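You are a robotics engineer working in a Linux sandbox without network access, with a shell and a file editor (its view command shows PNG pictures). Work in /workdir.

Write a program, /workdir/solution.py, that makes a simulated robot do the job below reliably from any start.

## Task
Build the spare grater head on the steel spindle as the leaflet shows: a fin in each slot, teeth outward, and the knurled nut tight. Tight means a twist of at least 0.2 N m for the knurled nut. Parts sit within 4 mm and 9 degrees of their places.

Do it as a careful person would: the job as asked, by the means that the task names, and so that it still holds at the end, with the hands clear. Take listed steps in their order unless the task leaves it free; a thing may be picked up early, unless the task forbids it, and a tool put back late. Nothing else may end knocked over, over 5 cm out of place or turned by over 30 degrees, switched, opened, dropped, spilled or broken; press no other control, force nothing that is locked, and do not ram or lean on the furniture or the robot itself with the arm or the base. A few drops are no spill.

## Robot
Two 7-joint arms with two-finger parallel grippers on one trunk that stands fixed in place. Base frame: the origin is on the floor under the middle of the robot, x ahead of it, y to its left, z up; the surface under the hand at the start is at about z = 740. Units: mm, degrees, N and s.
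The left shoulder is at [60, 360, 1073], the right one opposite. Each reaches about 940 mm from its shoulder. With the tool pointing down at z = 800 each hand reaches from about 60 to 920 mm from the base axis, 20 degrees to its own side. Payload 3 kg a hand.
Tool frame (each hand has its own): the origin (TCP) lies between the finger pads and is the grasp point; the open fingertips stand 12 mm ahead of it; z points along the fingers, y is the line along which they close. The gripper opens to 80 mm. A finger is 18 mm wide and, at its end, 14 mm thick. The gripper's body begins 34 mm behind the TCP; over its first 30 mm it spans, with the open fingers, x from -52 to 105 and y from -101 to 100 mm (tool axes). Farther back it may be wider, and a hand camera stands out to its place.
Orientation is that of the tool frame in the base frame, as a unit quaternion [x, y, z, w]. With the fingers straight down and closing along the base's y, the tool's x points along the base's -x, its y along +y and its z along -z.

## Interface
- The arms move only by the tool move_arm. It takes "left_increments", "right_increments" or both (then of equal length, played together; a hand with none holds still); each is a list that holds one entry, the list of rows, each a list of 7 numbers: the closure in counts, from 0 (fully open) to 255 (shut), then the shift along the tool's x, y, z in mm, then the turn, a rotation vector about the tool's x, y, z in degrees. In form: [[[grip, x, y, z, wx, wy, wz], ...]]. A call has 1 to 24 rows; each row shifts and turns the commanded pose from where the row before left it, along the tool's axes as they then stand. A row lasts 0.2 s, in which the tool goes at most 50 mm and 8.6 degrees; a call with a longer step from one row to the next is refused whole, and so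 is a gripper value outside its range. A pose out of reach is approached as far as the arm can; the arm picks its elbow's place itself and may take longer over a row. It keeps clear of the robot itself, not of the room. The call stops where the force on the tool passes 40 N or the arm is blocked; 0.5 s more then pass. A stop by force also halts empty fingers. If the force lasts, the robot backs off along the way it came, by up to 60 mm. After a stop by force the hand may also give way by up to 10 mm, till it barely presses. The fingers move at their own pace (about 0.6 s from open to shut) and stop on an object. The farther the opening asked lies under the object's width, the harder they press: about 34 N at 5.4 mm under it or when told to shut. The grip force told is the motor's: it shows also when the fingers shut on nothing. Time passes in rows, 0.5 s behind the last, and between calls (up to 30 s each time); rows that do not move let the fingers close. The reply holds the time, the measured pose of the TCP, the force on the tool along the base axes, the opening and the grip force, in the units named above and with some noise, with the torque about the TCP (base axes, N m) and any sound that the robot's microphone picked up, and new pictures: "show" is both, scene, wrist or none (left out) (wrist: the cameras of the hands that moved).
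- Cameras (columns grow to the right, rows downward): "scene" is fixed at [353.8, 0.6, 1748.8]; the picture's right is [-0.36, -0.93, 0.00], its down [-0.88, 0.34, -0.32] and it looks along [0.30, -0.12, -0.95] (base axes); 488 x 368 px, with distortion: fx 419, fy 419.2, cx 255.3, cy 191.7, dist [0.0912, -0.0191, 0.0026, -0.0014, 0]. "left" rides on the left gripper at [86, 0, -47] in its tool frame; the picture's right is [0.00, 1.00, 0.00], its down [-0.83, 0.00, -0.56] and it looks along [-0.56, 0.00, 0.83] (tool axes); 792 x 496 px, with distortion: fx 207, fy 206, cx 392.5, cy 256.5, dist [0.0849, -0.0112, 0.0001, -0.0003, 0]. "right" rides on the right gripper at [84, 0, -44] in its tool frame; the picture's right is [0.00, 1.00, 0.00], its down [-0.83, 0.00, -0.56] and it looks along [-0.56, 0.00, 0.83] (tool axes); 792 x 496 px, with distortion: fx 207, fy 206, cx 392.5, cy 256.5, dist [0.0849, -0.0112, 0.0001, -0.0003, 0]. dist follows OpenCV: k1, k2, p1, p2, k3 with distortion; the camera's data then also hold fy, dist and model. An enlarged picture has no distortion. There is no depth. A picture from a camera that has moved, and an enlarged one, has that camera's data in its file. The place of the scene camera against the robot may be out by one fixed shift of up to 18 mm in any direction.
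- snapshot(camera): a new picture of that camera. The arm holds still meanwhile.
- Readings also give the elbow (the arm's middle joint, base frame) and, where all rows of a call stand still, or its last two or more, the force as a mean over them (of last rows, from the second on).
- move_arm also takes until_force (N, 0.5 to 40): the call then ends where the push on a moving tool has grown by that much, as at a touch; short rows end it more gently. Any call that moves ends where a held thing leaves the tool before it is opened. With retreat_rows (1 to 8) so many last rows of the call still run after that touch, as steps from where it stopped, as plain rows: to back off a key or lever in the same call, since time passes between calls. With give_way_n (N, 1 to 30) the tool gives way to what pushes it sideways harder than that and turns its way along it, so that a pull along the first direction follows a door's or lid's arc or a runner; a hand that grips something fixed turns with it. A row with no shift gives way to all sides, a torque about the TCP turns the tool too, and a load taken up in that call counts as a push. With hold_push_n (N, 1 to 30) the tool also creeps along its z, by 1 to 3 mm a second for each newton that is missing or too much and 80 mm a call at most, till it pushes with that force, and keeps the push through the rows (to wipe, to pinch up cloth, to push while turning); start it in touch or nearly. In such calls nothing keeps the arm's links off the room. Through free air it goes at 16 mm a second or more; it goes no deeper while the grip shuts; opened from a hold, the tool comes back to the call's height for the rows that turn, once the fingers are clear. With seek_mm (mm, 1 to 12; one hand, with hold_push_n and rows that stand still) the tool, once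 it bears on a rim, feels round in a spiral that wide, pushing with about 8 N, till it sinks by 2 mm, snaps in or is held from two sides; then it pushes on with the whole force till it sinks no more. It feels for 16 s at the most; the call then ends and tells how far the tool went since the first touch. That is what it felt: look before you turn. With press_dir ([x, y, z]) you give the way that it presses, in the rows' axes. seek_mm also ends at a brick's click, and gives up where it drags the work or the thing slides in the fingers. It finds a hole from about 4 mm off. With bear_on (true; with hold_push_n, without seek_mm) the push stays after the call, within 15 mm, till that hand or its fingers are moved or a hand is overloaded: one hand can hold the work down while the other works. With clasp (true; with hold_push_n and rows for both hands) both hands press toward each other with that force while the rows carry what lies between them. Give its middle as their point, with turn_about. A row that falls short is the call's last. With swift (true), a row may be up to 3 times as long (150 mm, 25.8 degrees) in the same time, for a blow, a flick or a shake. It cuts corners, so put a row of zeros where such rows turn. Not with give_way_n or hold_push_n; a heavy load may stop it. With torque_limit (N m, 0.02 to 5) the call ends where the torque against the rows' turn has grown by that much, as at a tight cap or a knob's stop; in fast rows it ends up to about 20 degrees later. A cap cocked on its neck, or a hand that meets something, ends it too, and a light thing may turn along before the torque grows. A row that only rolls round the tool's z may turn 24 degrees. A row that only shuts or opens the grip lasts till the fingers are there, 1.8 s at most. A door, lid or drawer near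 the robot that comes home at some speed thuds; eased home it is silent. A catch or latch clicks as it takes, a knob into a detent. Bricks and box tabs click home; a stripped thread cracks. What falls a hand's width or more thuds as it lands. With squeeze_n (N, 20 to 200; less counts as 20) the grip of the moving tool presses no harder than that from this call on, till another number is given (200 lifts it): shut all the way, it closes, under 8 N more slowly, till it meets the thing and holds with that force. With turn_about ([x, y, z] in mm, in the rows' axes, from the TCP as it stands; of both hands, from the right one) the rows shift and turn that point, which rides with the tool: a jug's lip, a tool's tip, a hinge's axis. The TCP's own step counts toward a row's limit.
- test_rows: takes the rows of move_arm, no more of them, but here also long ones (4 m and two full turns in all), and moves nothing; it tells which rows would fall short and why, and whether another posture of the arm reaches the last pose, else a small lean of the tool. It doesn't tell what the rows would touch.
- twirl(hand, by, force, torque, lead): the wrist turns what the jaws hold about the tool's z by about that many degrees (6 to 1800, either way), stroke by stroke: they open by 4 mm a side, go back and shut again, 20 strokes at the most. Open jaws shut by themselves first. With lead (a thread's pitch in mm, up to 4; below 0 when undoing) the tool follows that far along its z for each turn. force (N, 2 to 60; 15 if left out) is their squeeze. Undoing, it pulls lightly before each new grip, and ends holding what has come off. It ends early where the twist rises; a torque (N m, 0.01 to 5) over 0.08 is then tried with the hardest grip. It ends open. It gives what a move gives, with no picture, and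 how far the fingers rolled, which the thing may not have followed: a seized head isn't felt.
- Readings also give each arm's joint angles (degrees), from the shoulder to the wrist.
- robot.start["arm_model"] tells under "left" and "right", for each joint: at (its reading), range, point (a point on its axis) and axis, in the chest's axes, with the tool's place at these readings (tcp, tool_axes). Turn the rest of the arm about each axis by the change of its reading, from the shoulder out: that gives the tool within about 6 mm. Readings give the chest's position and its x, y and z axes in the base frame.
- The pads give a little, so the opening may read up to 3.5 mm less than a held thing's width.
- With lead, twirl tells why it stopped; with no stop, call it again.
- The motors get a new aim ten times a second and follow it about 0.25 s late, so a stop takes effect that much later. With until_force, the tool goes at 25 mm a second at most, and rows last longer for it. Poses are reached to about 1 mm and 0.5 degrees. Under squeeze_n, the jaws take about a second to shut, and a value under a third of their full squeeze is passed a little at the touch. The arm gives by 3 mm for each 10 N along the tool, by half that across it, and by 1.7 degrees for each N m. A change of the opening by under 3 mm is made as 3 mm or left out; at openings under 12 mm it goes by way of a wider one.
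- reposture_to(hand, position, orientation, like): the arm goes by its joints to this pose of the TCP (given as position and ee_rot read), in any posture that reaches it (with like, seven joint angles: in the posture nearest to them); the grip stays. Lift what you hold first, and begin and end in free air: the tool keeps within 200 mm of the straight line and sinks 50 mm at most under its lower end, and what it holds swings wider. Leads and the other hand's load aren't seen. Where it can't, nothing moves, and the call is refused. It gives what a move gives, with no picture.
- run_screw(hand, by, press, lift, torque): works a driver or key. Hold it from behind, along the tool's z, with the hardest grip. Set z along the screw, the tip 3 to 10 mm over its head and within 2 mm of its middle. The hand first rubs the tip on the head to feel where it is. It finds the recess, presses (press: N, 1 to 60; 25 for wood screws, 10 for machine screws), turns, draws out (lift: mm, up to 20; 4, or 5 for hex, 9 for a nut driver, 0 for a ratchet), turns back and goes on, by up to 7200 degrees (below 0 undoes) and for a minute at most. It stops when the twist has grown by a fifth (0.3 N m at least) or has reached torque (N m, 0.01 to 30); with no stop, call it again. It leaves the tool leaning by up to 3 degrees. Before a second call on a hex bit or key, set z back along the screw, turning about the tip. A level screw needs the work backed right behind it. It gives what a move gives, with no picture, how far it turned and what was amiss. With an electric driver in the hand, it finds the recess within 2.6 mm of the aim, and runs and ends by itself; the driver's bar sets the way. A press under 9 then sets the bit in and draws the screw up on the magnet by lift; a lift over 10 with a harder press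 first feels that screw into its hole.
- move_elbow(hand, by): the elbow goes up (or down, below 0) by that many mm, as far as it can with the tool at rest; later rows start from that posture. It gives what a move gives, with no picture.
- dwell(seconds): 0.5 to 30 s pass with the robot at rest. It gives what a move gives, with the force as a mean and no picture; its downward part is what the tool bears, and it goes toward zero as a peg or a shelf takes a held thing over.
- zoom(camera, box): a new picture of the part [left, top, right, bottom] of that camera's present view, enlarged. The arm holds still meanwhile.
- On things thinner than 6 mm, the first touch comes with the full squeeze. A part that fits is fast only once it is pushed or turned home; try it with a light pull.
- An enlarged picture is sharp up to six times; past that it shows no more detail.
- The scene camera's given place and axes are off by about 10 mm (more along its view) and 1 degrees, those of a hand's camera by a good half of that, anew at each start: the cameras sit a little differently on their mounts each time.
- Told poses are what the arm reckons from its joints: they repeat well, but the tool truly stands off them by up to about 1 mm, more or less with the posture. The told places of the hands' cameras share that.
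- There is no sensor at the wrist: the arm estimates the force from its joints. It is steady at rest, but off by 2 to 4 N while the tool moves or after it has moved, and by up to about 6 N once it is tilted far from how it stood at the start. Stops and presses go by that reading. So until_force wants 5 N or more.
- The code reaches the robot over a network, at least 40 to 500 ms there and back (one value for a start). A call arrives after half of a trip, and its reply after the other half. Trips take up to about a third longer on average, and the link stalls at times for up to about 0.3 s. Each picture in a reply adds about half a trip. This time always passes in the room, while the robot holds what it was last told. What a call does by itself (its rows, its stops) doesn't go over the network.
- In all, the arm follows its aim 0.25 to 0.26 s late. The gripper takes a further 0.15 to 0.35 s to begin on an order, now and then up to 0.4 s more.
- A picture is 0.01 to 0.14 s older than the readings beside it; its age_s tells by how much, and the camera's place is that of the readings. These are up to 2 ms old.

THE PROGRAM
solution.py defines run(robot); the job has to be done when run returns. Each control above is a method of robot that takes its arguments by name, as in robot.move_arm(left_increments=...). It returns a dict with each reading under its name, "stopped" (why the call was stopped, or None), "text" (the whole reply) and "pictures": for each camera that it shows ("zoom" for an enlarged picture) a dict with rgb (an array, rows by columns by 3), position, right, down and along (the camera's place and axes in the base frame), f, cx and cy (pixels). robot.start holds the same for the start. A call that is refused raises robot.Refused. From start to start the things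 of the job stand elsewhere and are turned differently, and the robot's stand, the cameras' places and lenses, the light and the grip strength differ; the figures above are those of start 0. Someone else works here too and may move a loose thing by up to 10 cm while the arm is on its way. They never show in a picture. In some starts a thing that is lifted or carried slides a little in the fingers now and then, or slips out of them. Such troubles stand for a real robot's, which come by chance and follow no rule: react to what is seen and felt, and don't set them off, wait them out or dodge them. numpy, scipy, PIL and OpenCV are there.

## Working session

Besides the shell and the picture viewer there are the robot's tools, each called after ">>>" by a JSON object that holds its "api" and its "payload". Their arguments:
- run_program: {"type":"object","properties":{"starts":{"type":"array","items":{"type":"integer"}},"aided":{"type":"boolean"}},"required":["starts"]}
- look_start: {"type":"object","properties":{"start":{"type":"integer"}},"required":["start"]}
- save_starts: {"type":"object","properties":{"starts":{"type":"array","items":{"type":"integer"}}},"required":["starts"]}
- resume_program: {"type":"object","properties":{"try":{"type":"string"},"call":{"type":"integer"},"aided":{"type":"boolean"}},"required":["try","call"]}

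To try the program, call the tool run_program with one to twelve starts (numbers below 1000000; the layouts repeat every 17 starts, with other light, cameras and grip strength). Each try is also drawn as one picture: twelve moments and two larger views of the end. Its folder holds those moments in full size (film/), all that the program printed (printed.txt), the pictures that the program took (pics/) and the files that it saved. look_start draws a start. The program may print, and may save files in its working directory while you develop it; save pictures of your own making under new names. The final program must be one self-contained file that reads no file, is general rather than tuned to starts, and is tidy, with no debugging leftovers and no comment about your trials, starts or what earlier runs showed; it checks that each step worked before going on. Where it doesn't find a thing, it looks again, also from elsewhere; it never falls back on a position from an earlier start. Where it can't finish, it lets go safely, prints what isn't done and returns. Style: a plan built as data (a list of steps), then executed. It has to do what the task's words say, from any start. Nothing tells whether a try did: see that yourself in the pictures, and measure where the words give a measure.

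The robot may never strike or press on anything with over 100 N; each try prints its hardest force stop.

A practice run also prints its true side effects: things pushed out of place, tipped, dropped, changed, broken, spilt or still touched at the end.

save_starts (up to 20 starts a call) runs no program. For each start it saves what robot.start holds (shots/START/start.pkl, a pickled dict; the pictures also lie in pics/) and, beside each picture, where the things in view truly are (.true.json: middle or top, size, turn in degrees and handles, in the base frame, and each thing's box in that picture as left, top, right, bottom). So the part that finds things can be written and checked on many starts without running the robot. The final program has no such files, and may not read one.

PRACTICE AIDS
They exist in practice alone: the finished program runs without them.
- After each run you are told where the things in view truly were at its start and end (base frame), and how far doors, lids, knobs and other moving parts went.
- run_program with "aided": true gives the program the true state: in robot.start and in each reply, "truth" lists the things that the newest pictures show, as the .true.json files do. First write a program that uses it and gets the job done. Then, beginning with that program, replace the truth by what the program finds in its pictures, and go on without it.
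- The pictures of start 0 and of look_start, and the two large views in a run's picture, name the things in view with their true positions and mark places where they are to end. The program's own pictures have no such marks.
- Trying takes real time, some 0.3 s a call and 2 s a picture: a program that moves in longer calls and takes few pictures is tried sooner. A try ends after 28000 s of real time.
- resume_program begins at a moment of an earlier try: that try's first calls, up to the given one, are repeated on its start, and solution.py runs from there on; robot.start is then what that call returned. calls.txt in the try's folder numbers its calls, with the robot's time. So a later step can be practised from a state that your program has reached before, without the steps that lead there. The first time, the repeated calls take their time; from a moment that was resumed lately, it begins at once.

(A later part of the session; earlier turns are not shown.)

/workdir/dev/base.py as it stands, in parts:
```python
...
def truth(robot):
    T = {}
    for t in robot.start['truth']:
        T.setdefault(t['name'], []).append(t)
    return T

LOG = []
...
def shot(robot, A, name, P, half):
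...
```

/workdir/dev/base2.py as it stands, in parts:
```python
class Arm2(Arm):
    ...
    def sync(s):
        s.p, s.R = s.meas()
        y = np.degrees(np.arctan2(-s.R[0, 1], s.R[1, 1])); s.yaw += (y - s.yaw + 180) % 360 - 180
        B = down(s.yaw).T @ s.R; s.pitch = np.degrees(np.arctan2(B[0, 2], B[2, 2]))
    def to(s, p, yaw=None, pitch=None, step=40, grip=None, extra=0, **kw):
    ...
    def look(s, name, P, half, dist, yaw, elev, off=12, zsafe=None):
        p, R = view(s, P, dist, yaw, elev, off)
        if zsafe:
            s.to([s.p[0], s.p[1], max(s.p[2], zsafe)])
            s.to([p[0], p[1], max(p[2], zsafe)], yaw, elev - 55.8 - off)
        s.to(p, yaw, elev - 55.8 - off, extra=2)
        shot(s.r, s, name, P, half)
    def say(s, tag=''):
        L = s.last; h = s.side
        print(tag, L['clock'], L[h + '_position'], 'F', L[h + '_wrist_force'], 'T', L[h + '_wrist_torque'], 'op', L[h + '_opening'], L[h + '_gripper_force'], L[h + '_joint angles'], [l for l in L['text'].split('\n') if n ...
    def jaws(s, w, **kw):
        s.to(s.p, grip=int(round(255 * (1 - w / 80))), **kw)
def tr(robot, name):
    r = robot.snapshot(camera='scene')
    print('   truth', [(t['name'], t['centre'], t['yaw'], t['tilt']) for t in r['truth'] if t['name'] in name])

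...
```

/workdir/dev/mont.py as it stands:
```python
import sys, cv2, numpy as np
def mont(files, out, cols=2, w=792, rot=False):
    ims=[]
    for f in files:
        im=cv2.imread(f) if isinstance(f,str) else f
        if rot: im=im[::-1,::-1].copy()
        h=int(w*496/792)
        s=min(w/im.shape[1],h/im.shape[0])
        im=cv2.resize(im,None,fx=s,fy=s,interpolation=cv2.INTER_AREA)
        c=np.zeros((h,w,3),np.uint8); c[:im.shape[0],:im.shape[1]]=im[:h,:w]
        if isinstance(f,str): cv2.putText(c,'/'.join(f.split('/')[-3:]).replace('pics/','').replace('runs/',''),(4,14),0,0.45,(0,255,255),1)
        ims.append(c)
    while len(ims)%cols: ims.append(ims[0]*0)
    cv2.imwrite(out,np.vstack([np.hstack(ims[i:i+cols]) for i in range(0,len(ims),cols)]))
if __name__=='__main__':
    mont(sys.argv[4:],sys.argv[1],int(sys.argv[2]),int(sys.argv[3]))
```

View /workdir/tmp/m.png

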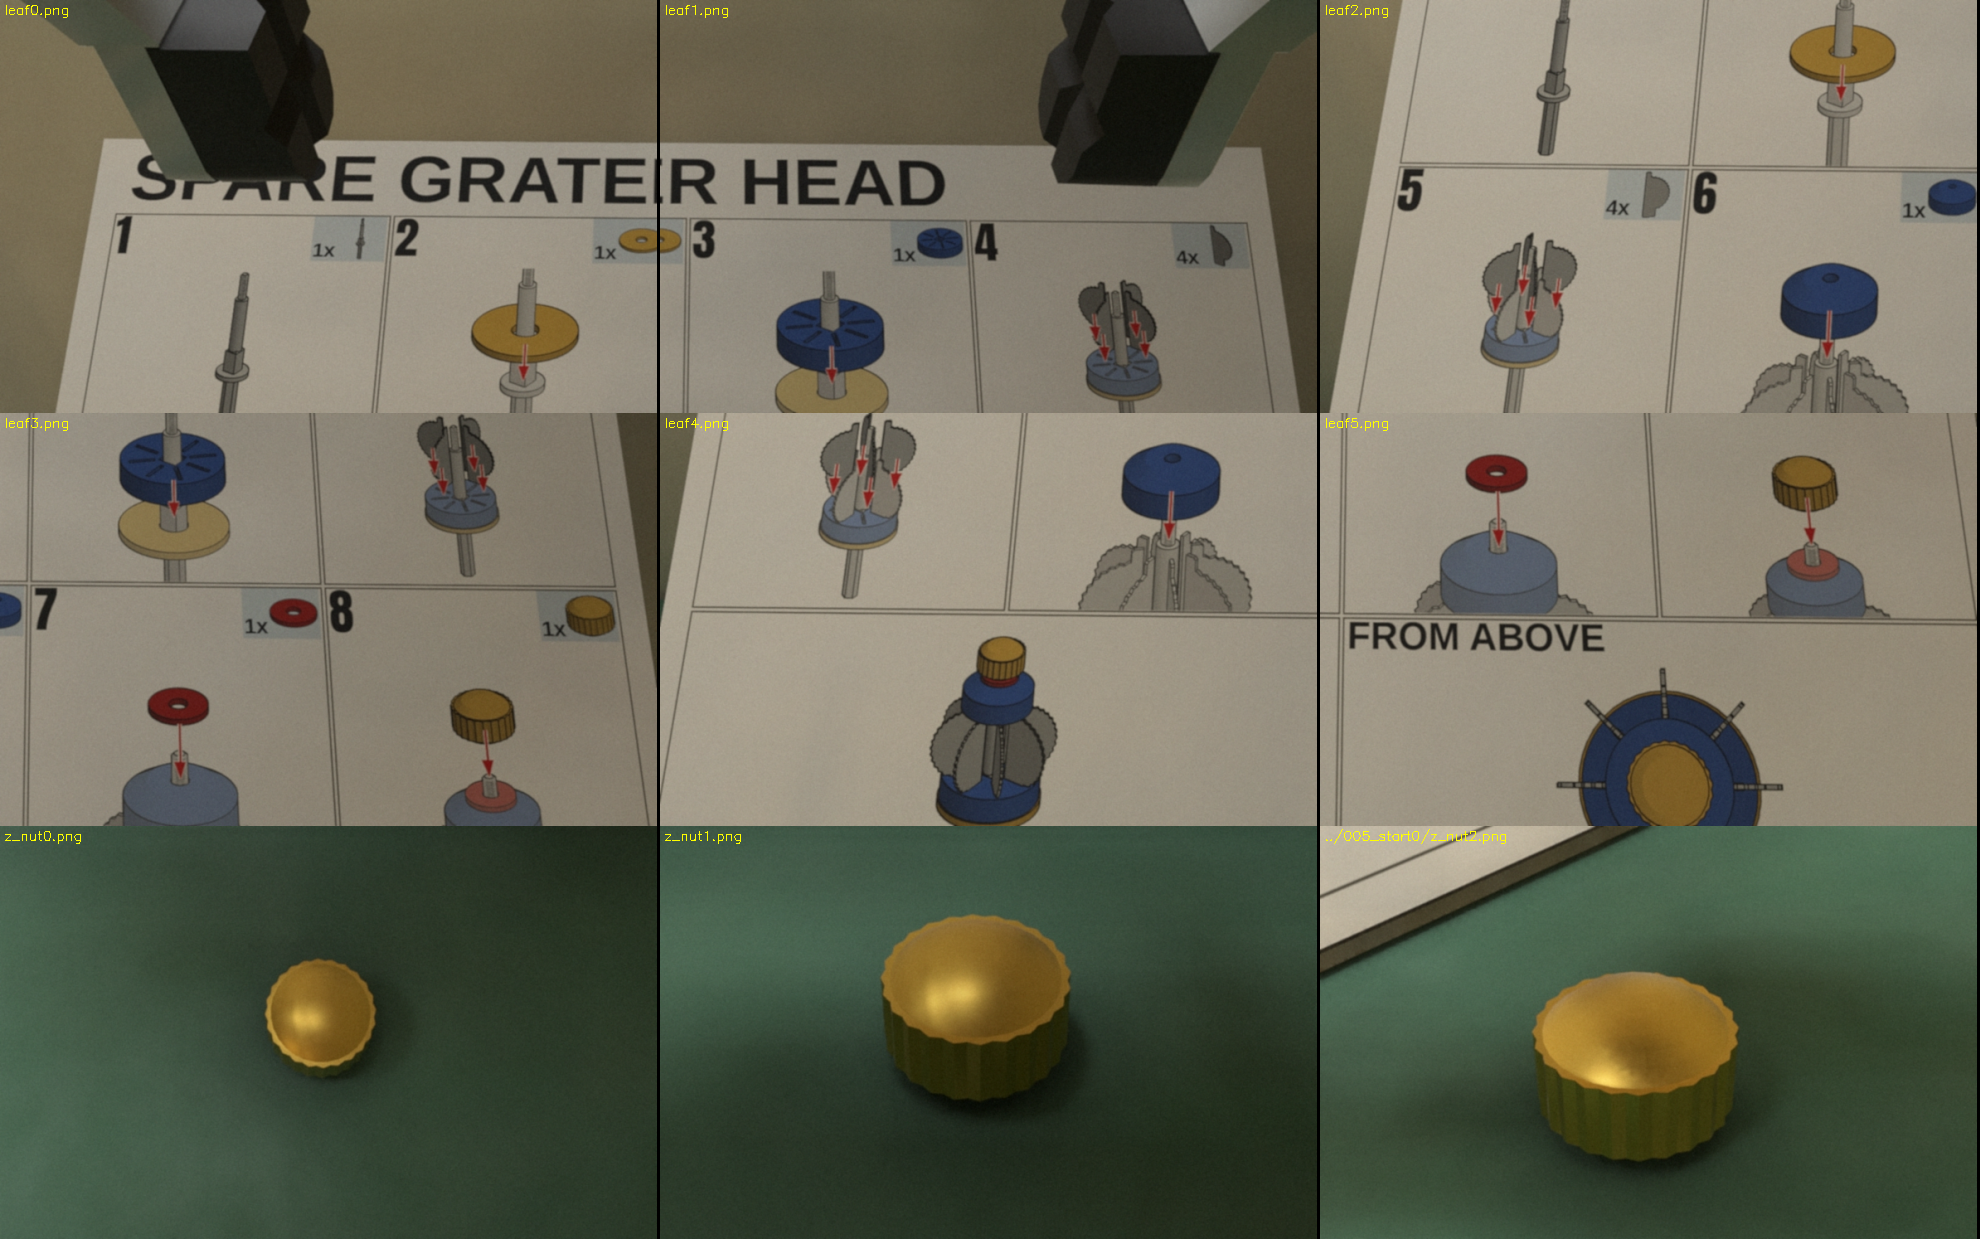

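```bash
cd /workdir; cat dev/base.py dev/base2.py > solution.py; cat >> solution.py <<'EOF'

def run(robot):
    T = truth(robot)
    A = Arm2(robot, 'right'); B = Arm2(robot, 'left')
    S = np.array([635, -95, 0.])
    B.to([450, 380, 1050], -90, 0)
    A.to([450, -200, 1000])
    def fetch(name, z, w):
        C = np.array(T[name][0]['centre']); C[2] = z
        A.to([C[0], C[1], 950], 0, 0, grip=int(255 * (1 - w / 80))); A.to(C + [0, 0, 40]); A.to(C, step=10, until_force=8)
        A.jaws(0); A.say(name)
        A.to(C + [0, 0, 20], step=10); A.to([C[0], C[1], 1000])
        shot(robot, A, name[:4] + 'B', A.p + [0, 0, -5], 25)
    def under(name, h):
        A.to([520, -120, 1080], 90, -60)
        B.look(name + 'under', A.p + [0, 0, -5], h, 260, -90, 5, -22)
        A.to([520, -120, 1080], 90, -80)
        shot(robot, B, name + 'under2', A.p, h)
        A.to([520, -120, 1080], 90, -35)
        shot(robot, B, name + 'under3', A.p, h)
        A.to([520, -120, 1080], 90, 0)
        shot(robot, B, name + 'side', A.p, h)
        B.to([450, 380, 1050], -90, 0)
        A.to([520, -120, 1080], 0, 0)
    fetch('nose cap', 754, 60)
    under('cap', 25)
    A.to(S + [0, 0, 925], extra=2); shot(robot, A, 'c0', S + [0, 0, 905], 30)
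    A.to(S + [0, 0, 870], step=3, until_force=6); A.say('cap down')
    shot(robot, A, 'c1', S + [0, 0, 880], 30)
    A.jaws(55); A.to(A.p + [0, 0, 40]); tr(robot, 'nose cap')
    shot(robot, A, 'c2', S + [0, 0, 880], 30)
    A.to(A.p + [0, 0, 40])
    fetch('fibre washer', 768, 40)
    A.to(S + [0, 0, 925], extra=2); shot(robot, A, 'w0', S + [0, 0, 905], 30)
    A.to(S + [0, 0, 890], step=3, until_force=6); A.say('washer down')
    shot(robot, A, 'w1', S + [0, 0, 885], 30)
    A.jaws(35); A.to(A.p + [0, 0, 80]); tr(robot, 'fibre washer')
    fetch('knurled nut', 756, 50)
    under('nut', 18)
    A.to(S + [0, 0, 925], extra=2); shot(robot, A, 'n0', S + [0, 0, 905], 30)
    A.to(S + [0, 0, 900], step=2, until_force=6); A.say('nut down')
    shot(robot, A, 'n1', S + [0, 0, 895], 30); tr(robot, 'knurled nut')
    for k in range(8):
        A.last = robot.twirl(hand='right', by=(360 if k == 0 else 1800), lead=1.0, torque=0.3, force=15); A.sync(); A.say('twirl')
        shot(robot, A, f'n2_{k}', S + [0, 0, 895], 30); tr(robot, 'knurled nut')
        if A.last['stopped'] or 'stopped' in A.last['text']: break
    A.jaws(50); A.to(A.p + [0, 0, 80])
    pickle.dump(LOG, open('log.pkl', 'wb'))
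EOF
```

```text
(no output)
```

>>> {"api": "run_program", "payload": {"starts": [1], "aided": true}}

```text
start 1: the program ran to its end; ended at 269 s after 77 calls; force stops 0; side effects: none; picture: runs/010_start1/film.png
truly, at the start (base frame, mm): brass back plate middle [606.0, 74.0, 760.0], turned 10.0 degrees; slotted hub middle [699.0, -168.0, 747.0], turned 116.0 degrees; toothed fin middle [528.0, -59.0, 772.0], turned 178.0 degrees; toothed fin middle [527.0, -97.0, 772.0], turned 178.0 degrees; toothed fin middle [526.0, -135.0, 772.0], turned 178.0 degrees; toothed fin middle [525.0, -173.0, 772.0], turned 178.0 degrees; toothed fin middle [524.0, -211.0, 772.0], turned 178.0 degrees; toothed fin middle [523.0, -249.0, 772.0], turned 178.0 degrees; toothed fin middle [522.0, -287.0, 772.0], turned 178.0 degrees; toothed fin middle [521.0, -325.0, 772.0], turned 178.0 degrees; nose cap middle [398.0, -33.0, 749.0], turned -46.0 degrees; fibre washer middle [532.0, 61.0, 759.0], turned 10.0 degrees; knurled nut middle [683.0, -246.0, 750.0], turned -114.0 degrees; perforated sleeve middle [545.0, 235.0, 769.0], turned 0.0 degrees; washer rest middle [571.0, 68.0, 749.0], turned -80.0 degrees; steel spindle middle [635.0, -95.0, 825.0], turned -90.0 degrees
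truly, at the end (base frame, mm): brass back plate middle [606.0, 74.0, 760.0], turned 10.0 degrees; slotted hub middle [699.0, -168.0, 747.0], turned 116.0 degrees; toothed fin middle [528.0, -59.0, 772.0], turned 178.0 degrees; toothed fin middle [527.0, -97.0, 772.0], turned 178.0 degrees; toothed fin middle [526.0, -135.0, 772.0], turned 178.0 degrees; toothed fin middle [525.0, -173.0, 772.0], turned 178.0 degrees; toothed fin middle [524.0, -211.0, 772.0], turned 178.0 degrees; toothed fin middle [523.0, -249.0, 772.0], turned 178.0 degrees; toothed fin middle [522.0, -287.0, 772.0], turned 178.0 degrees; toothed fin middle [521.0, -325.0, 772.0], turned 178.0 degrees; nose cap middle [388.0, 47.0, 749.0], turned -52.0 degrees; fibre washer middle [635.0, -95.0, 875.0], turned -1.0 degrees; knurled nut middle [635.0, -95.0, 898.0], turned -115.0 degrees; steel spindle middle [635.0, -95.0, 825.0], turned -93.0 degrees; fin holder middle [531.0, -193.0, 747.0], turned -92.0 degrees; washer rest middle [571.0, 68.0, 749.0], turned -80.0 degrees
nose cap 14.3 [398.3, -33.0, 754.0] F [-1.8, 0.5, 1.0] T [-0.18, -0.15, -0.12] op 0.0 15.2 [23.8, 28.5, 15.2, 138.9, -28.6, 15.2, 65.0] []
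  stopped: stopped in row 8 (right hand): the force on the tool changed by as much as was asked; the commanded pose now lies on the row's line, as far along as the tool got
cap down 42.1 [636.2, -94.5, 910.1] F [-1.7, -0.6, 0.2] T [-0.14, -0.11, -0.01] op 0.0 15.7 [40.1, 26.7, -16.6, 107.8, 10.0, 47.0, 18.5] ["stopped in row 8 (right hand): the force on the tool changed by as much as was asked; the commanded pose now lies on the row's line, as far along as the tool got"]
   truth [('nose cap', [388.0, 47.0, 749.0], -52.0, 0)]
fibre washer 54.3 [531.3, 60.4, 768.4] F [-0.5, 1.6, 0.0] T [-0.09, 0.01, 0.11] op 20.7 20.9 [49.9, 41.5, -8.2, 106.7, 10.2, 32.6, 35.0] []
washer down 63.9 [634.9, -95.3, 890.2] F [-0.9, 0.4, 1.5] T [-0.04, 0.0, -0.08] op 20.7 21.2 [38.8, 28.3, -15.1, 108.3, 10.1, 44.7, 18.1] []
   truth [('fibre washer', [636.0, -95.0, 875.0], 11.0, 0)]
knurled nut 74.0 [683.6, -246.4, 755.6] F [-1.5, 0.4, -1.1] T [-0.03, 0.04, 0.12] op 26.2 21.3 [24.7, 44.4, -14.5, 105.1, 18.8, 32.9, -1.8] []
  stopped: stopped in row 11 (right hand): the force on the tool changed by as much as was asked; the commanded pose now lies on the row's line, as far along as the tool got
nut down 103.8 [635.4, -95.8, 910.1] F [-2.2, 0.7, -0.1] T [-0.17, 0.0, -0.05] op 26.2 21.1 [30.3, 25.6, -6.0, 108.3, 3.5, 46.3, 22.0] ["stopped in row 11 (right hand): the force on the tool changed by as much as was asked; the commanded pose now lies on the row's line, as far along as the tool got"]
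   truth [('knurled nut', [635.0, -95.0, 904.0], -113.0, 0)]
twirl 132.8 [634.0, -95.4, 909.3] F [-2.5, 1.6, -1.0] T [-0.18, -0.12, 0.01] op 41.2 0.0 [34.3, 25.9, -10.3, 108.2, 6.3, 46.7, 20.6] ['fingers rolled: 360.0', 'strokes: 4']
   truth [('knurled nut', [635.0, -95.0, 903.0], -112.0, 0)]
twirl 196.1 [635.2, -94.8, 906.8] F [-1.8, 0.6, -1.5] T [-0.09, -0.1, 0.21] op 40.7 0.1 [57.7, 31.1, -36.2, 107.7, 25.0, 48.6, 118.6] ['fingers rolled: 1010.0', 'strokes: 7']
   truth [('knurled nut', [635.0, -95.0, 901.0], -36.0, 0)]
twirl 265.5 [634.8, -95.4, 904.8] F [-2.3, 1.2, -0.1] T [0.01, -0.04, -0.11] op 40.0 0.1 [31.1, 26.1, -7.0, 108.3, 5.3, 45.8, 7.4] ['fingers rolled: 828.0', 'strokes: 7', 'stopped: the twist at the wrist rose to the torque asked for']
   truth [('knurled nut', [635.0, -95.0, 898.0], -115.0, 0)]
```

```bash
cd /workdir/runs/010_start1; python3 ../../dev/mont.py /workdir/tmp/m.png 3 660 z_nutunder.png z_nutunder2.png z_nutunder3.png z_nutside.png z_w0.png z_w1.png z_n0.png z_n1.png z_n2_2.png; tail -30 calls.txt | cut -c1-200
```

```text
48 75.2 s move_arm
49 77.9 s move_arm
50 78.2 s zoom
51 81.9 s move_arm
52 84.9 s move_arm
53 85.2 s zoom
54 86.7 s move_arm
55 86.9 s zoom
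56 89.1 s move_arm
57 89.3 s zoom
58 92.0 s move_arm
59 92.3 s zoom
60 95.0 s move_arm
61 98.2 s move_arm
62 100.4 s move_arm
63 100.6 s zoom
64 103.8 s move_arm
65 104.0 s zoom
66 104.4 s snapshot
67 132.8 s twirl
68 133.0 s zoom
69 133.4 s snapshot
70 196.1 s twirl
71 196.3 s zoom
72 196.8 s snapshot
73 265.5 s twirl
74 265.7 s zoom
75 266.2 s snapshot
76 267.8 s move_arm
77 269.0 s move_arm
```

View /workdir/tmp/m.png

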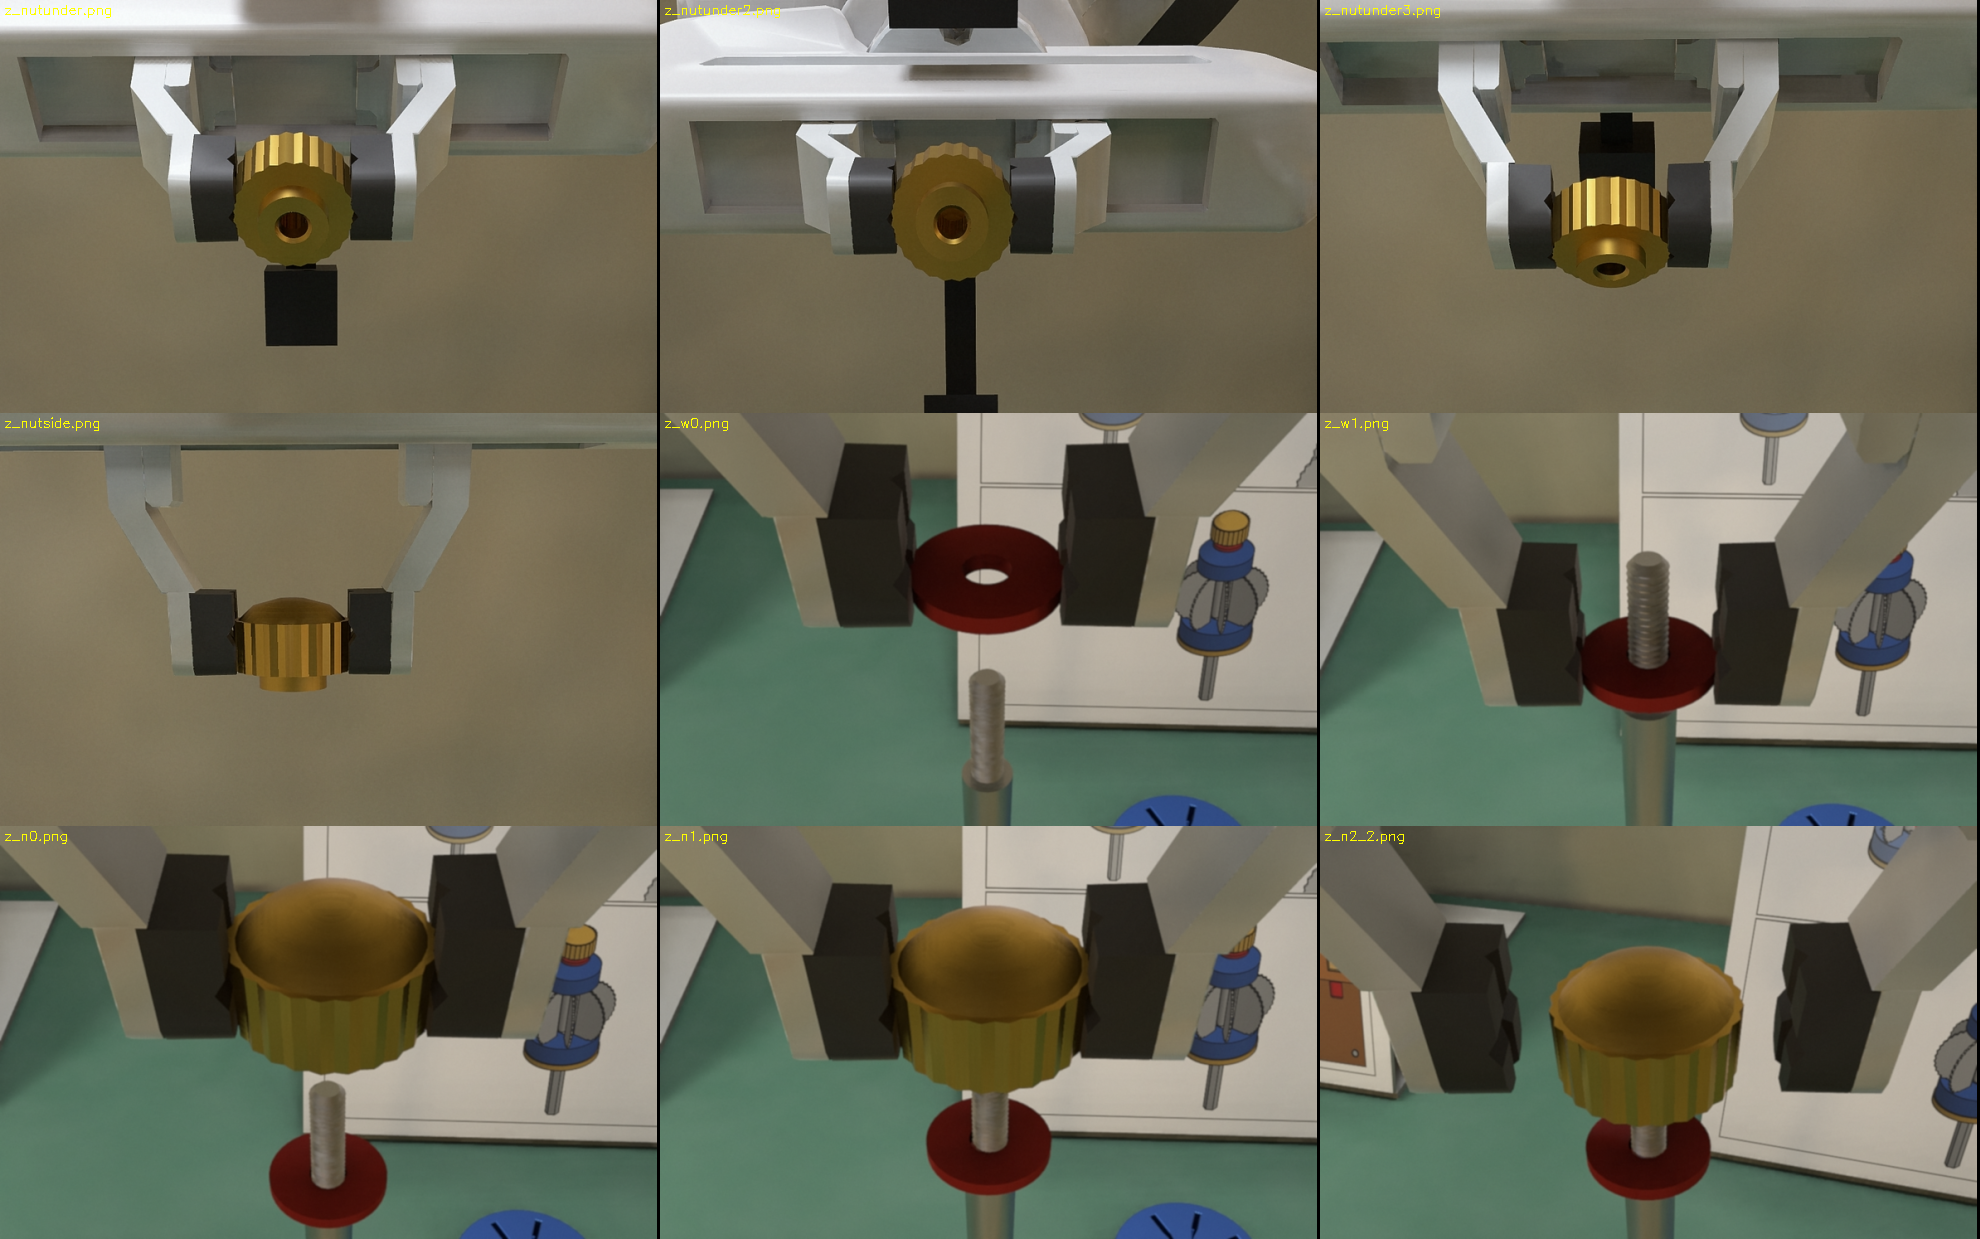

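```bash
cd /workdir; cat dev/base.py dev/base2.py > solution.py; cat >> solution.py <<'EOF'

def run(robot):
    T = truth(robot)
    A = Arm2(robot, 'right'); B = Arm2(robot, 'left')
    S = np.array([635, -95, 0.])
    B.to([450, 380, 1050], -90, 0)
    A.to([450, -200, 1000])
    def where(name):
        for cam in ('right', 'scene'):
            for t in robot.snapshot(camera=cam)['truth']:
                if t['name'] == name: print('  at', t['centre'], A.p); return np.array(t['centre'], float)
    def fetch(name, z, w):
        C = np.array(T[name][0]['centre']); C[2] = z
        for h in (1000, 950, 900, 860, 830, 800):
            A.to([C[0], C[1], h], 0, 0, grip=int(255 * (1 - w / 80))); C = where(name); C[2] = z
        A.to(C + [0, 0, 40]); A.to(C, step=10, until_force=8)
        A.jaws(0); A.say(name)
        A.to(C + [0, 0, 20], step=10); A.to([C[0], C[1], 1000])
        shot(robot, A, name[:4] + 'B', A.p + [0, 0, -5], 25)
    def under(name, h):
        A.to([520, -120, 1080], 90, -60)
        B.look(name + 'under', A.p + [0, 0, -5], h, 260, -90, 5, -22)
        A.to([520, -120, 1080], 90, -85)
        shot(robot, B, name + 'under2', A.p, h)
        A.to([520, -120, 1080], 90, -35)
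        shot(robot, B, name + 'under3', A.p, h)
        A.to([520, -120, 1080], 90, 0)
        shot(robot, B, name + 'side', A.p, h)
        B.to([450, 380, 1050], -90, 0)
        A.to([520, -120, 1080], 0, 0)
    fetch('nose cap', 754, 60)
    under('cap', 25)
    A.to(S + [0, 0, 925], extra=2); shot(robot, A, 'c0', S + [0, 0, 905], 30)
    A.to(S + [0, 0, 870], step=3, until_force=6); A.say('cap down')
    shot(robot, A, 'c1', S + [0, 0, 880], 30)
    A.jaws(55); A.to(A.p + [0, 0, 40]); tr(robot, 'nose cap')
    shot(robot, A, 'c2', S + [0, 0, 880], 30)
    A.to(A.p + [0, 0, 40])
    pickle.dump(LOG, open('log.pkl', 'wb'))
EOF
```

```text
(no output)
```

>>> {"api": "run_program", "payload": {"starts": [1], "aided": true}}

```text
start 1: the program ran to its end; ended at 55 s after 40 calls; force stops 0; side effects: none; picture: runs/011_start1/film.png
truly, at the start (base frame, mm): brass back plate middle [606.0, 74.0, 760.0], turned 10.0 degrees; slotted hub middle [699.0, -168.0, 747.0], turned 116.0 degrees; toothed fin middle [528.0, -59.0, 772.0], turned 178.0 degrees; toothed fin middle [527.0, -97.0, 772.0], turned 178.0 degrees; toothed fin middle [526.0, -135.0, 772.0], turned 178.0 degrees; toothed fin middle [525.0, -173.0, 772.0], turned 178.0 degrees; toothed fin middle [524.0, -211.0, 772.0], turned 178.0 degrees; toothed fin middle [523.0, -249.0, 772.0], turned 178.0 degrees; toothed fin middle [522.0, -287.0, 772.0], turned 178.0 degrees; toothed fin middle [521.0, -325.0, 772.0], turned 178.0 degrees; nose cap middle [398.0, -33.0, 749.0], turned -46.0 degrees; fibre washer middle [532.0, 61.0, 759.0], turned 10.0 degrees; knurled nut middle [683.0, -246.0, 750.0], turned -114.0 degrees; perforated sleeve middle [545.0, 235.0, 769.0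], turned 0.0 degrees; washer rest middle [571.0, 68.0, 749.0], turned -80.0 degrees; steel spindle middle [635.0, -95.0, 825.0], turned -90.0 degrees
truly, at the end (base frame, mm): brass back plate middle [606.0, 74.0, 760.0], turned 10.0 degrees; slotted hub middle [699.0, -168.0, 747.0], turned 116.0 degrees; toothed fin middle [528.0, -59.0, 772.0], turned 178.0 degrees; toothed fin middle [527.0, -97.0, 772.0], turned 178.0 degrees; toothed fin middle [526.0, -135.0, 772.0], turned 178.0 degrees; toothed fin middle [525.0, -173.0, 772.0], turned 178.0 degrees; toothed fin middle [524.0, -211.0, 772.0], turned 178.0 degrees; toothed fin middle [523.0, -249.0, 772.0], turned 178.0 degrees; toothed fin middle [522.0, -287.0, 772.0], turned 178.0 degrees; toothed fin middle [521.0, -325.0, 772.0], turned 178.0 degrees; nose cap middle [635.0, -95.0, 877.0], turned -46.0 degrees; fibre washer middle [532.0, 61.0, 759.0], turned 10.0 degrees; knurled nut middle [683.0, -246.0, 750.0], turned -114.0 degrees; steel spindle middle [635.0, -95.0, 825.0], turned -90.0 degrees; fin holder middle [531.0, -193.0, 747.0], turned -92.0 degrees; washer rest middle [571.0, 68.0, 749.0], turned -80.0 degrees
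  at [398.0, -33.0, 749.0] [ 398.  -33. 1000.]
  at [398.0, -33.0, 749.0] [398. -33. 950.]
  at [398.0, -33.0, 749.0] [398. -33. 900.]
  at [398.0, -33.0, 749.0] [398. -33. 860.]
  at [398.0, -33.0, 749.0] [398. -33. 830.]
  at [398.0, -33.0, 749.0] [398. -33. 800.]
nose cap 20.3 [398.6, -33.3, 754.4] F [-1.0, 1.0, 0.8] T [-0.23, 0.06, 0.08] op 39.3 20.7 [23.9, 28.5, 15.1, 138.9, -28.5, 15.2, 65.0] []
  stopped: stopped in row 17 (right hand): the force on the tool changed by as much as was asked; the commanded pose now lies on the row's line, as far along as the tool got
cap down 50.3 [635.9, -95.0, 882.6] F [-1.1, 1.1, -0.4] T [-0.18, 0.1, 0.14] op 39.3 21.0 [38.5, 29.2, -14.7, 108.2, 10.1, 44.0, 18.1] ["stopped in row 17 (right hand): the force on the tool changed by as much as was asked; the commanded pose now lies on the row's line, as far along as the tool got"]
   truth [('nose cap', [635.0, -95.0, 877.0], -46.0, 0)]
```

```bash
cd /workdir/runs/011_start1; python3 ../../dev/mont.py /workdir/tmp/m.png 3 660 z_capunder.png z_capunder2.png z_capunder3.png z_capside.png z_c0.png z_c1.png z_c2.png z_noseB.png
```

```text
(no output)
```

View /workdir/tmp/m.png

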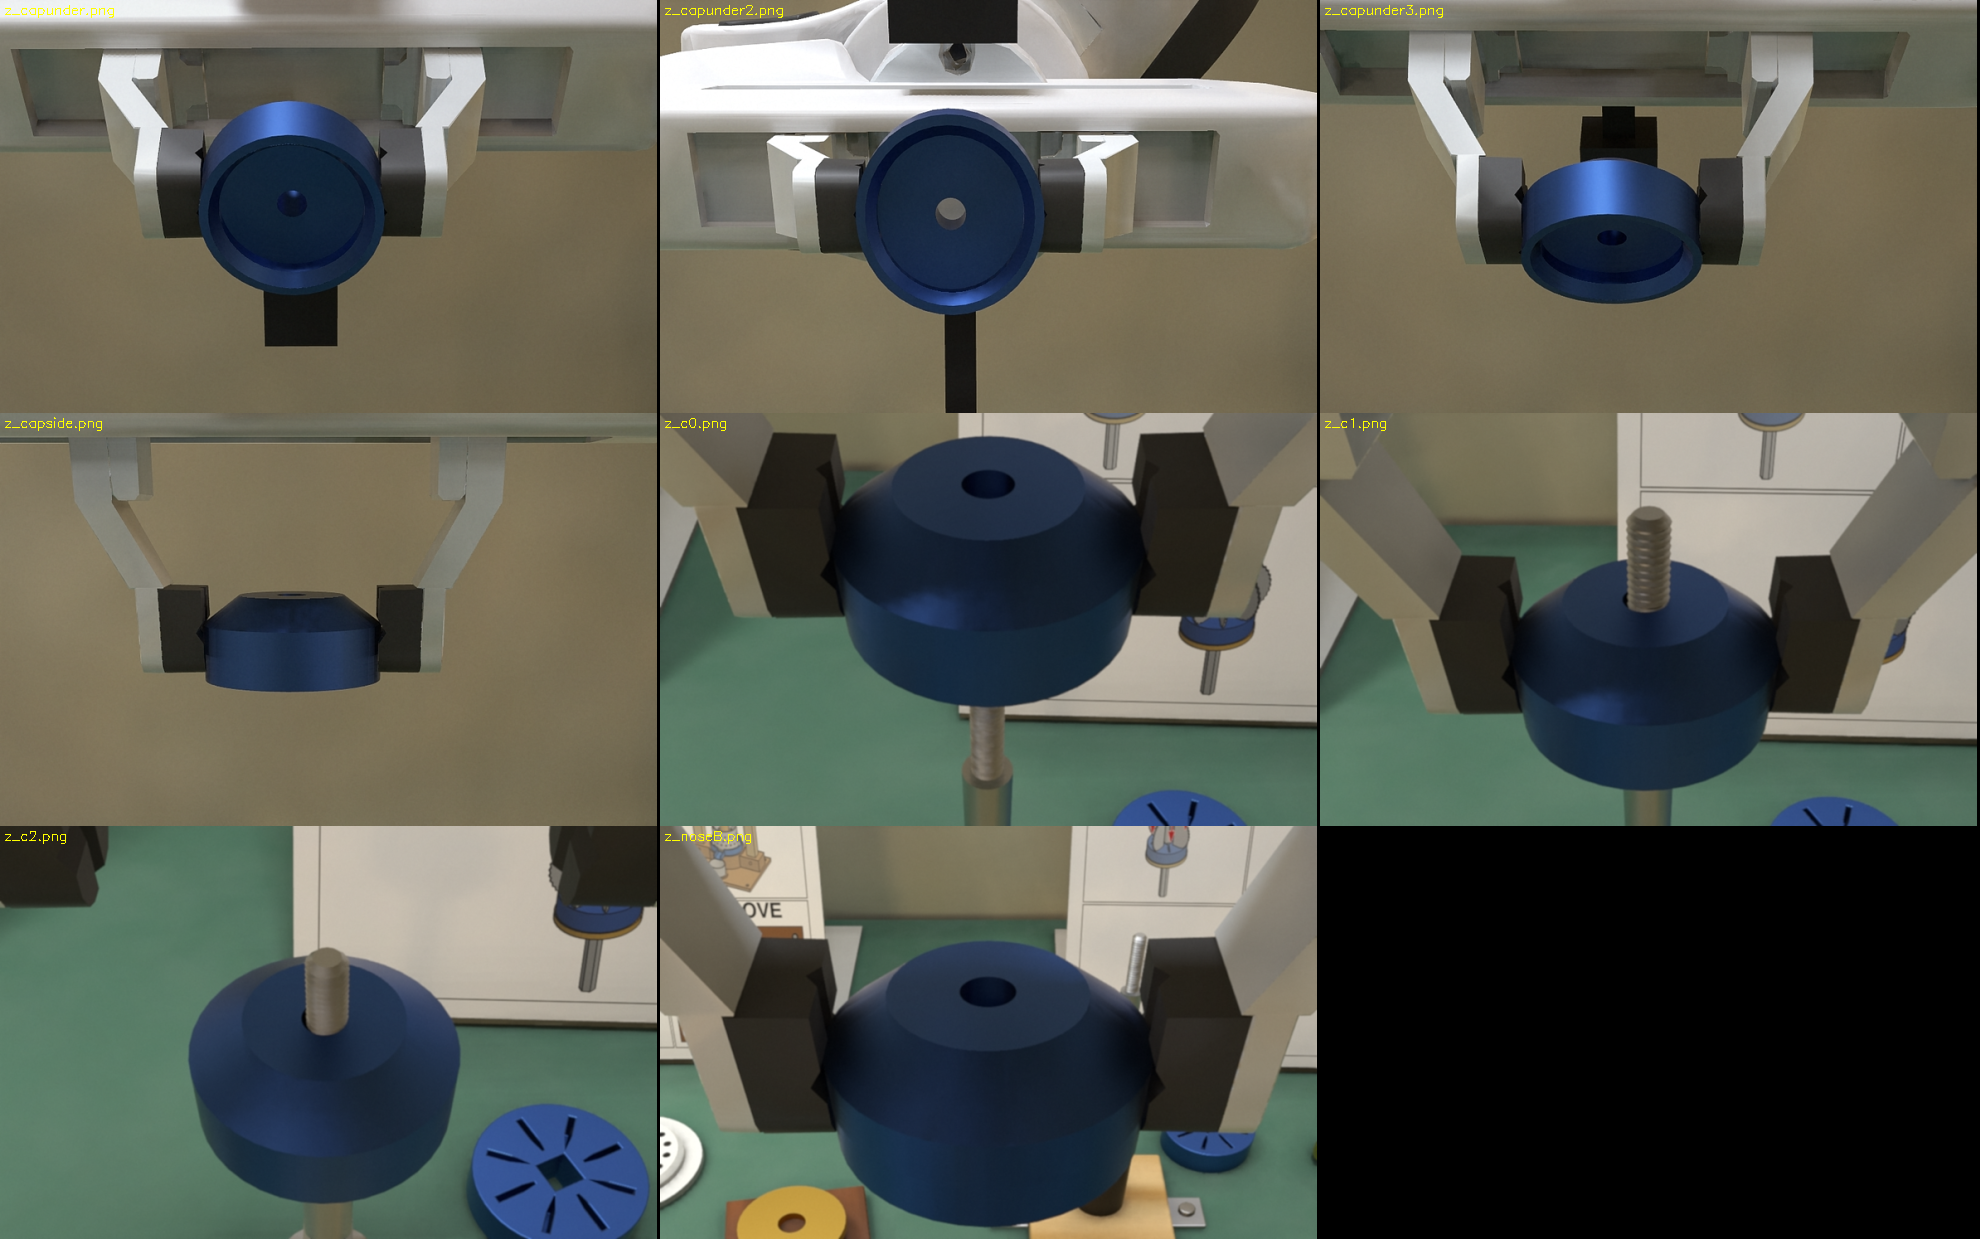

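```bash
cd /workdir; python3 - <<'EOF'
import pickle, json, numpy as np, glob
for s in range(17):
    d=pickle.load(open(f'shots/{s}/start.pkl','rb'))
    T={}
    for f in glob.glob(f'shots/{s}/pics/*.true.json'):
        j=json.load(open(f))
        for t in (j if isinstance(j,list) else j['things']):
            T[(t['name'],tuple(t['centre']))]=t
    g=lambda n:[ (int(t['centre'][0]),int(t['centre'][1])) for k,t in T.items() if k[0]==n]
    fh=[t for k,t in T.items() if k[0]=='fin holder']
    print(s,'L',np.round(d['left_position']).astype(int),'R',np.round(d['right_position']).astype(int),'sp',g('steel spindle'),'pl',g('brass back plate'),'w',g('fibre washer'),'hub',g('slotted hub'),'cap',g('nose cap'),'nut',g('knurled nut'),'hold',g('fin holder'),[t['yaw'] for t in fh])
names=set(k[0] for k in T); print(names)
d=pickle.load(open('shots/0/start.pkl','rb'))
print(d['arm_model']['right'])
print(d.keys())
EOF
python3 dev/mont.py tmp/m.png 3 660 shots/{2,5,9,12,13,16}/pics/000_right.png shots/{2,5,9}/pics/000_left.png
```

```text
0 L [ 660  166 1144] R [ 623 -310 1055] sp [(735, -45)] pl [(775, 92)] w [(700, 91)] hub [(469, -91)] cap [(817, 2)] nut [(821, -291)] hold [(597, -66)] [-92.0]
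1 L [ 503  127 1081] R [ 465 -405 1075] sp [(635, -95)] pl [(606, 74)] w [(532, 61)] hub [(699, -168)] cap [(398, -33)] nut [(683, -246)] hold [] []
2 L [ 547  147 1069] R [ 575 -245 1103] sp [(735, -45)] pl [(762, 122)] w [(687, 124)] hub [(584, -277)] cap [(807, -266)] nut [(738, -236)] hold [] []
3 L [ 533  187 1107] R [ 566 -328 1124] sp [] pl [(803, 87)] w [(728, 85)] hub [(719, -345)] cap [(761, -260)] nut [(529, -141)] hold [(605, 12)] [-85.0]
4 L [ 578  223 1122] R [ 528 -318 1076] sp [] pl [(735, 72)] w [(660, 69)] hub [(471, -198)] cap [(752, -132)] nut [(690, -307)] hold [] []
5 L [ 638  192 1089] R [ 474 -266 1070] sp [] pl [(727, 130)] w [(652, 125)] hub [(603, -307)] cap [(626, -147)] nut [(434, -79)] hold [] []
6 L [ 629  202 1133] R [ 614 -284 1086] sp [(685, -45)] pl [(762, 118)] w [(688, 132)] hub [(616, -328)] cap [(805, 17)] nut [(700, -261)] hold [] []
7 L [ 627  200 1133] R [ 446 -310 1078] sp [] pl [(819, 17)] w [(745, 14)] hub [(687, -353)] cap [(775, -236)] nut [(600, -269)] hold [] []
8 L [ 666  176 1073] R [ 541 -352 1046] sp [] pl [(760, 43)] w [(689, 67)] hub [(541, -273)] cap [(634, -272)] nut [(760, -147)] hold [] []
9 L [ 615  131 1073] R [ 521 -251 1074] sp [(785, -45)] pl [(862, 104)] w [(788, 118)] hub [(564, -212)] cap [(850, -280)] nut [(840, -166)] hold [(680, -116)] [-103.0]
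10 L [ 655  174 1054] R [ 500 -255 1059] sp [] pl [(647, 137)] w [(572, 138)] hub [(623, -174)] cap [(394, 47)] nut [(579, 54)] hold [] []
11 L [ 638  168 1070] R [ 567 -385 1047] sp [(685, -45)] pl [(624, 126)] w [(556, 96)] hub [(767, 67)] cap [(697, -162)] nut [(601, -369)] hold [] []
12 L [ 606  176 1143] R [ 444 -317 1150] sp [] pl [(713, 46)] w [(641, 64)] hub [(395, -85)] cap [(381, -218)] nut [(651, -206)] hold [] []
13 L [ 536  168 1060] R [ 516 -286 1152] sp [] pl [(697, 17)] w [(622, 15)] hub [(653, -267)] cap [(733, -142)] nut [(763, -61)] hold [] []
14 L [ 406   56 1110] R [ 538 -324 1125] sp [(685, -45)] pl [(749, 96)] w [(676, 111)] hub [(713, -170)] cap [(736, -294)] nut [(656, -306)] hold [(562, -102)] [-98.0]
15 L [ 506  215 1073] R [ 461 -250 1057] sp [] pl [(709, 110)] w [(638, 86)] hub [(666, -194)] cap [(565, -281)] nut [(709, -275)] hold [] []
16 L [ 550  164 1145] R [ 618 -261 1150] sp [(785, -45)] pl [(831, 70)] w [(760, 93)] hub [(767, -222)] cap [(822, -146)] nut [(562, -97)] hold [(650, -80)] [-96.0]
{'fibre washer', 'perforated sleeve', 'steel spindle', 'nose cap', 'brass back plate', 'fin holder', 'knurled nut', 'toothed fin', 'slotted hub'}
{'at': [5.61, 3.85, -0.56, 116.14, 0.04, 59.99, 5.05], 'range': [[-164.0, 164.0], [-99.0, 99.0], [-164.0, 164.0], [6.0, 174.0], [-164.0, 164.0], [-33.0, 179.0], [-209.0, 119.0]], 'point': [[60.0, -360.0, 0.0], [60.0, -360.0, 0.0], [81.1, -357.9, 315.3], [163.1, -350.7, 309.8], [535.5, -317.8, 189.3], [535.5, -317.8, 189.3], [623.2, -310.1, 82.4]], 'axis': [[0.0, 0.0, 1.0], [-0.0978, 0.9952, 0.0], [0.0668, 0.0066, 0.9977], [-0.0882, 0.9961, -0.0007], [0.8628, 0.076, -0.4998], [-0.0878, 0.9961, -0.0001], [0.0005, 0.0, -1.0]], 'slides': [False, False, False, False, False, False, False], 'tcp': [623.2, -310.1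, -17.6], 'tool_axes': [[-1.0, 0.0002, -0.0005], [0.0002, 1.0, 0.0], [0.0005, 0.0, -1.0]]}
dict_keys(['stopped', 'text', 'clock', 'left_position', 'left_ee_rot', 'left_wrist_force', 'left_wrist_torque', 'left_opening', 'left_gripper_force', 'left_joint angles', 'left_elbow', 'right_position', 'right_ee_rot', 'right_wrist_force', 'right_wrist_torque', 'right_opening', 'right_gripper_force', 'right_joint angles', 'right_elbow', 'chest position', 'chest axes', 'pictures', 'arm_model'])
```

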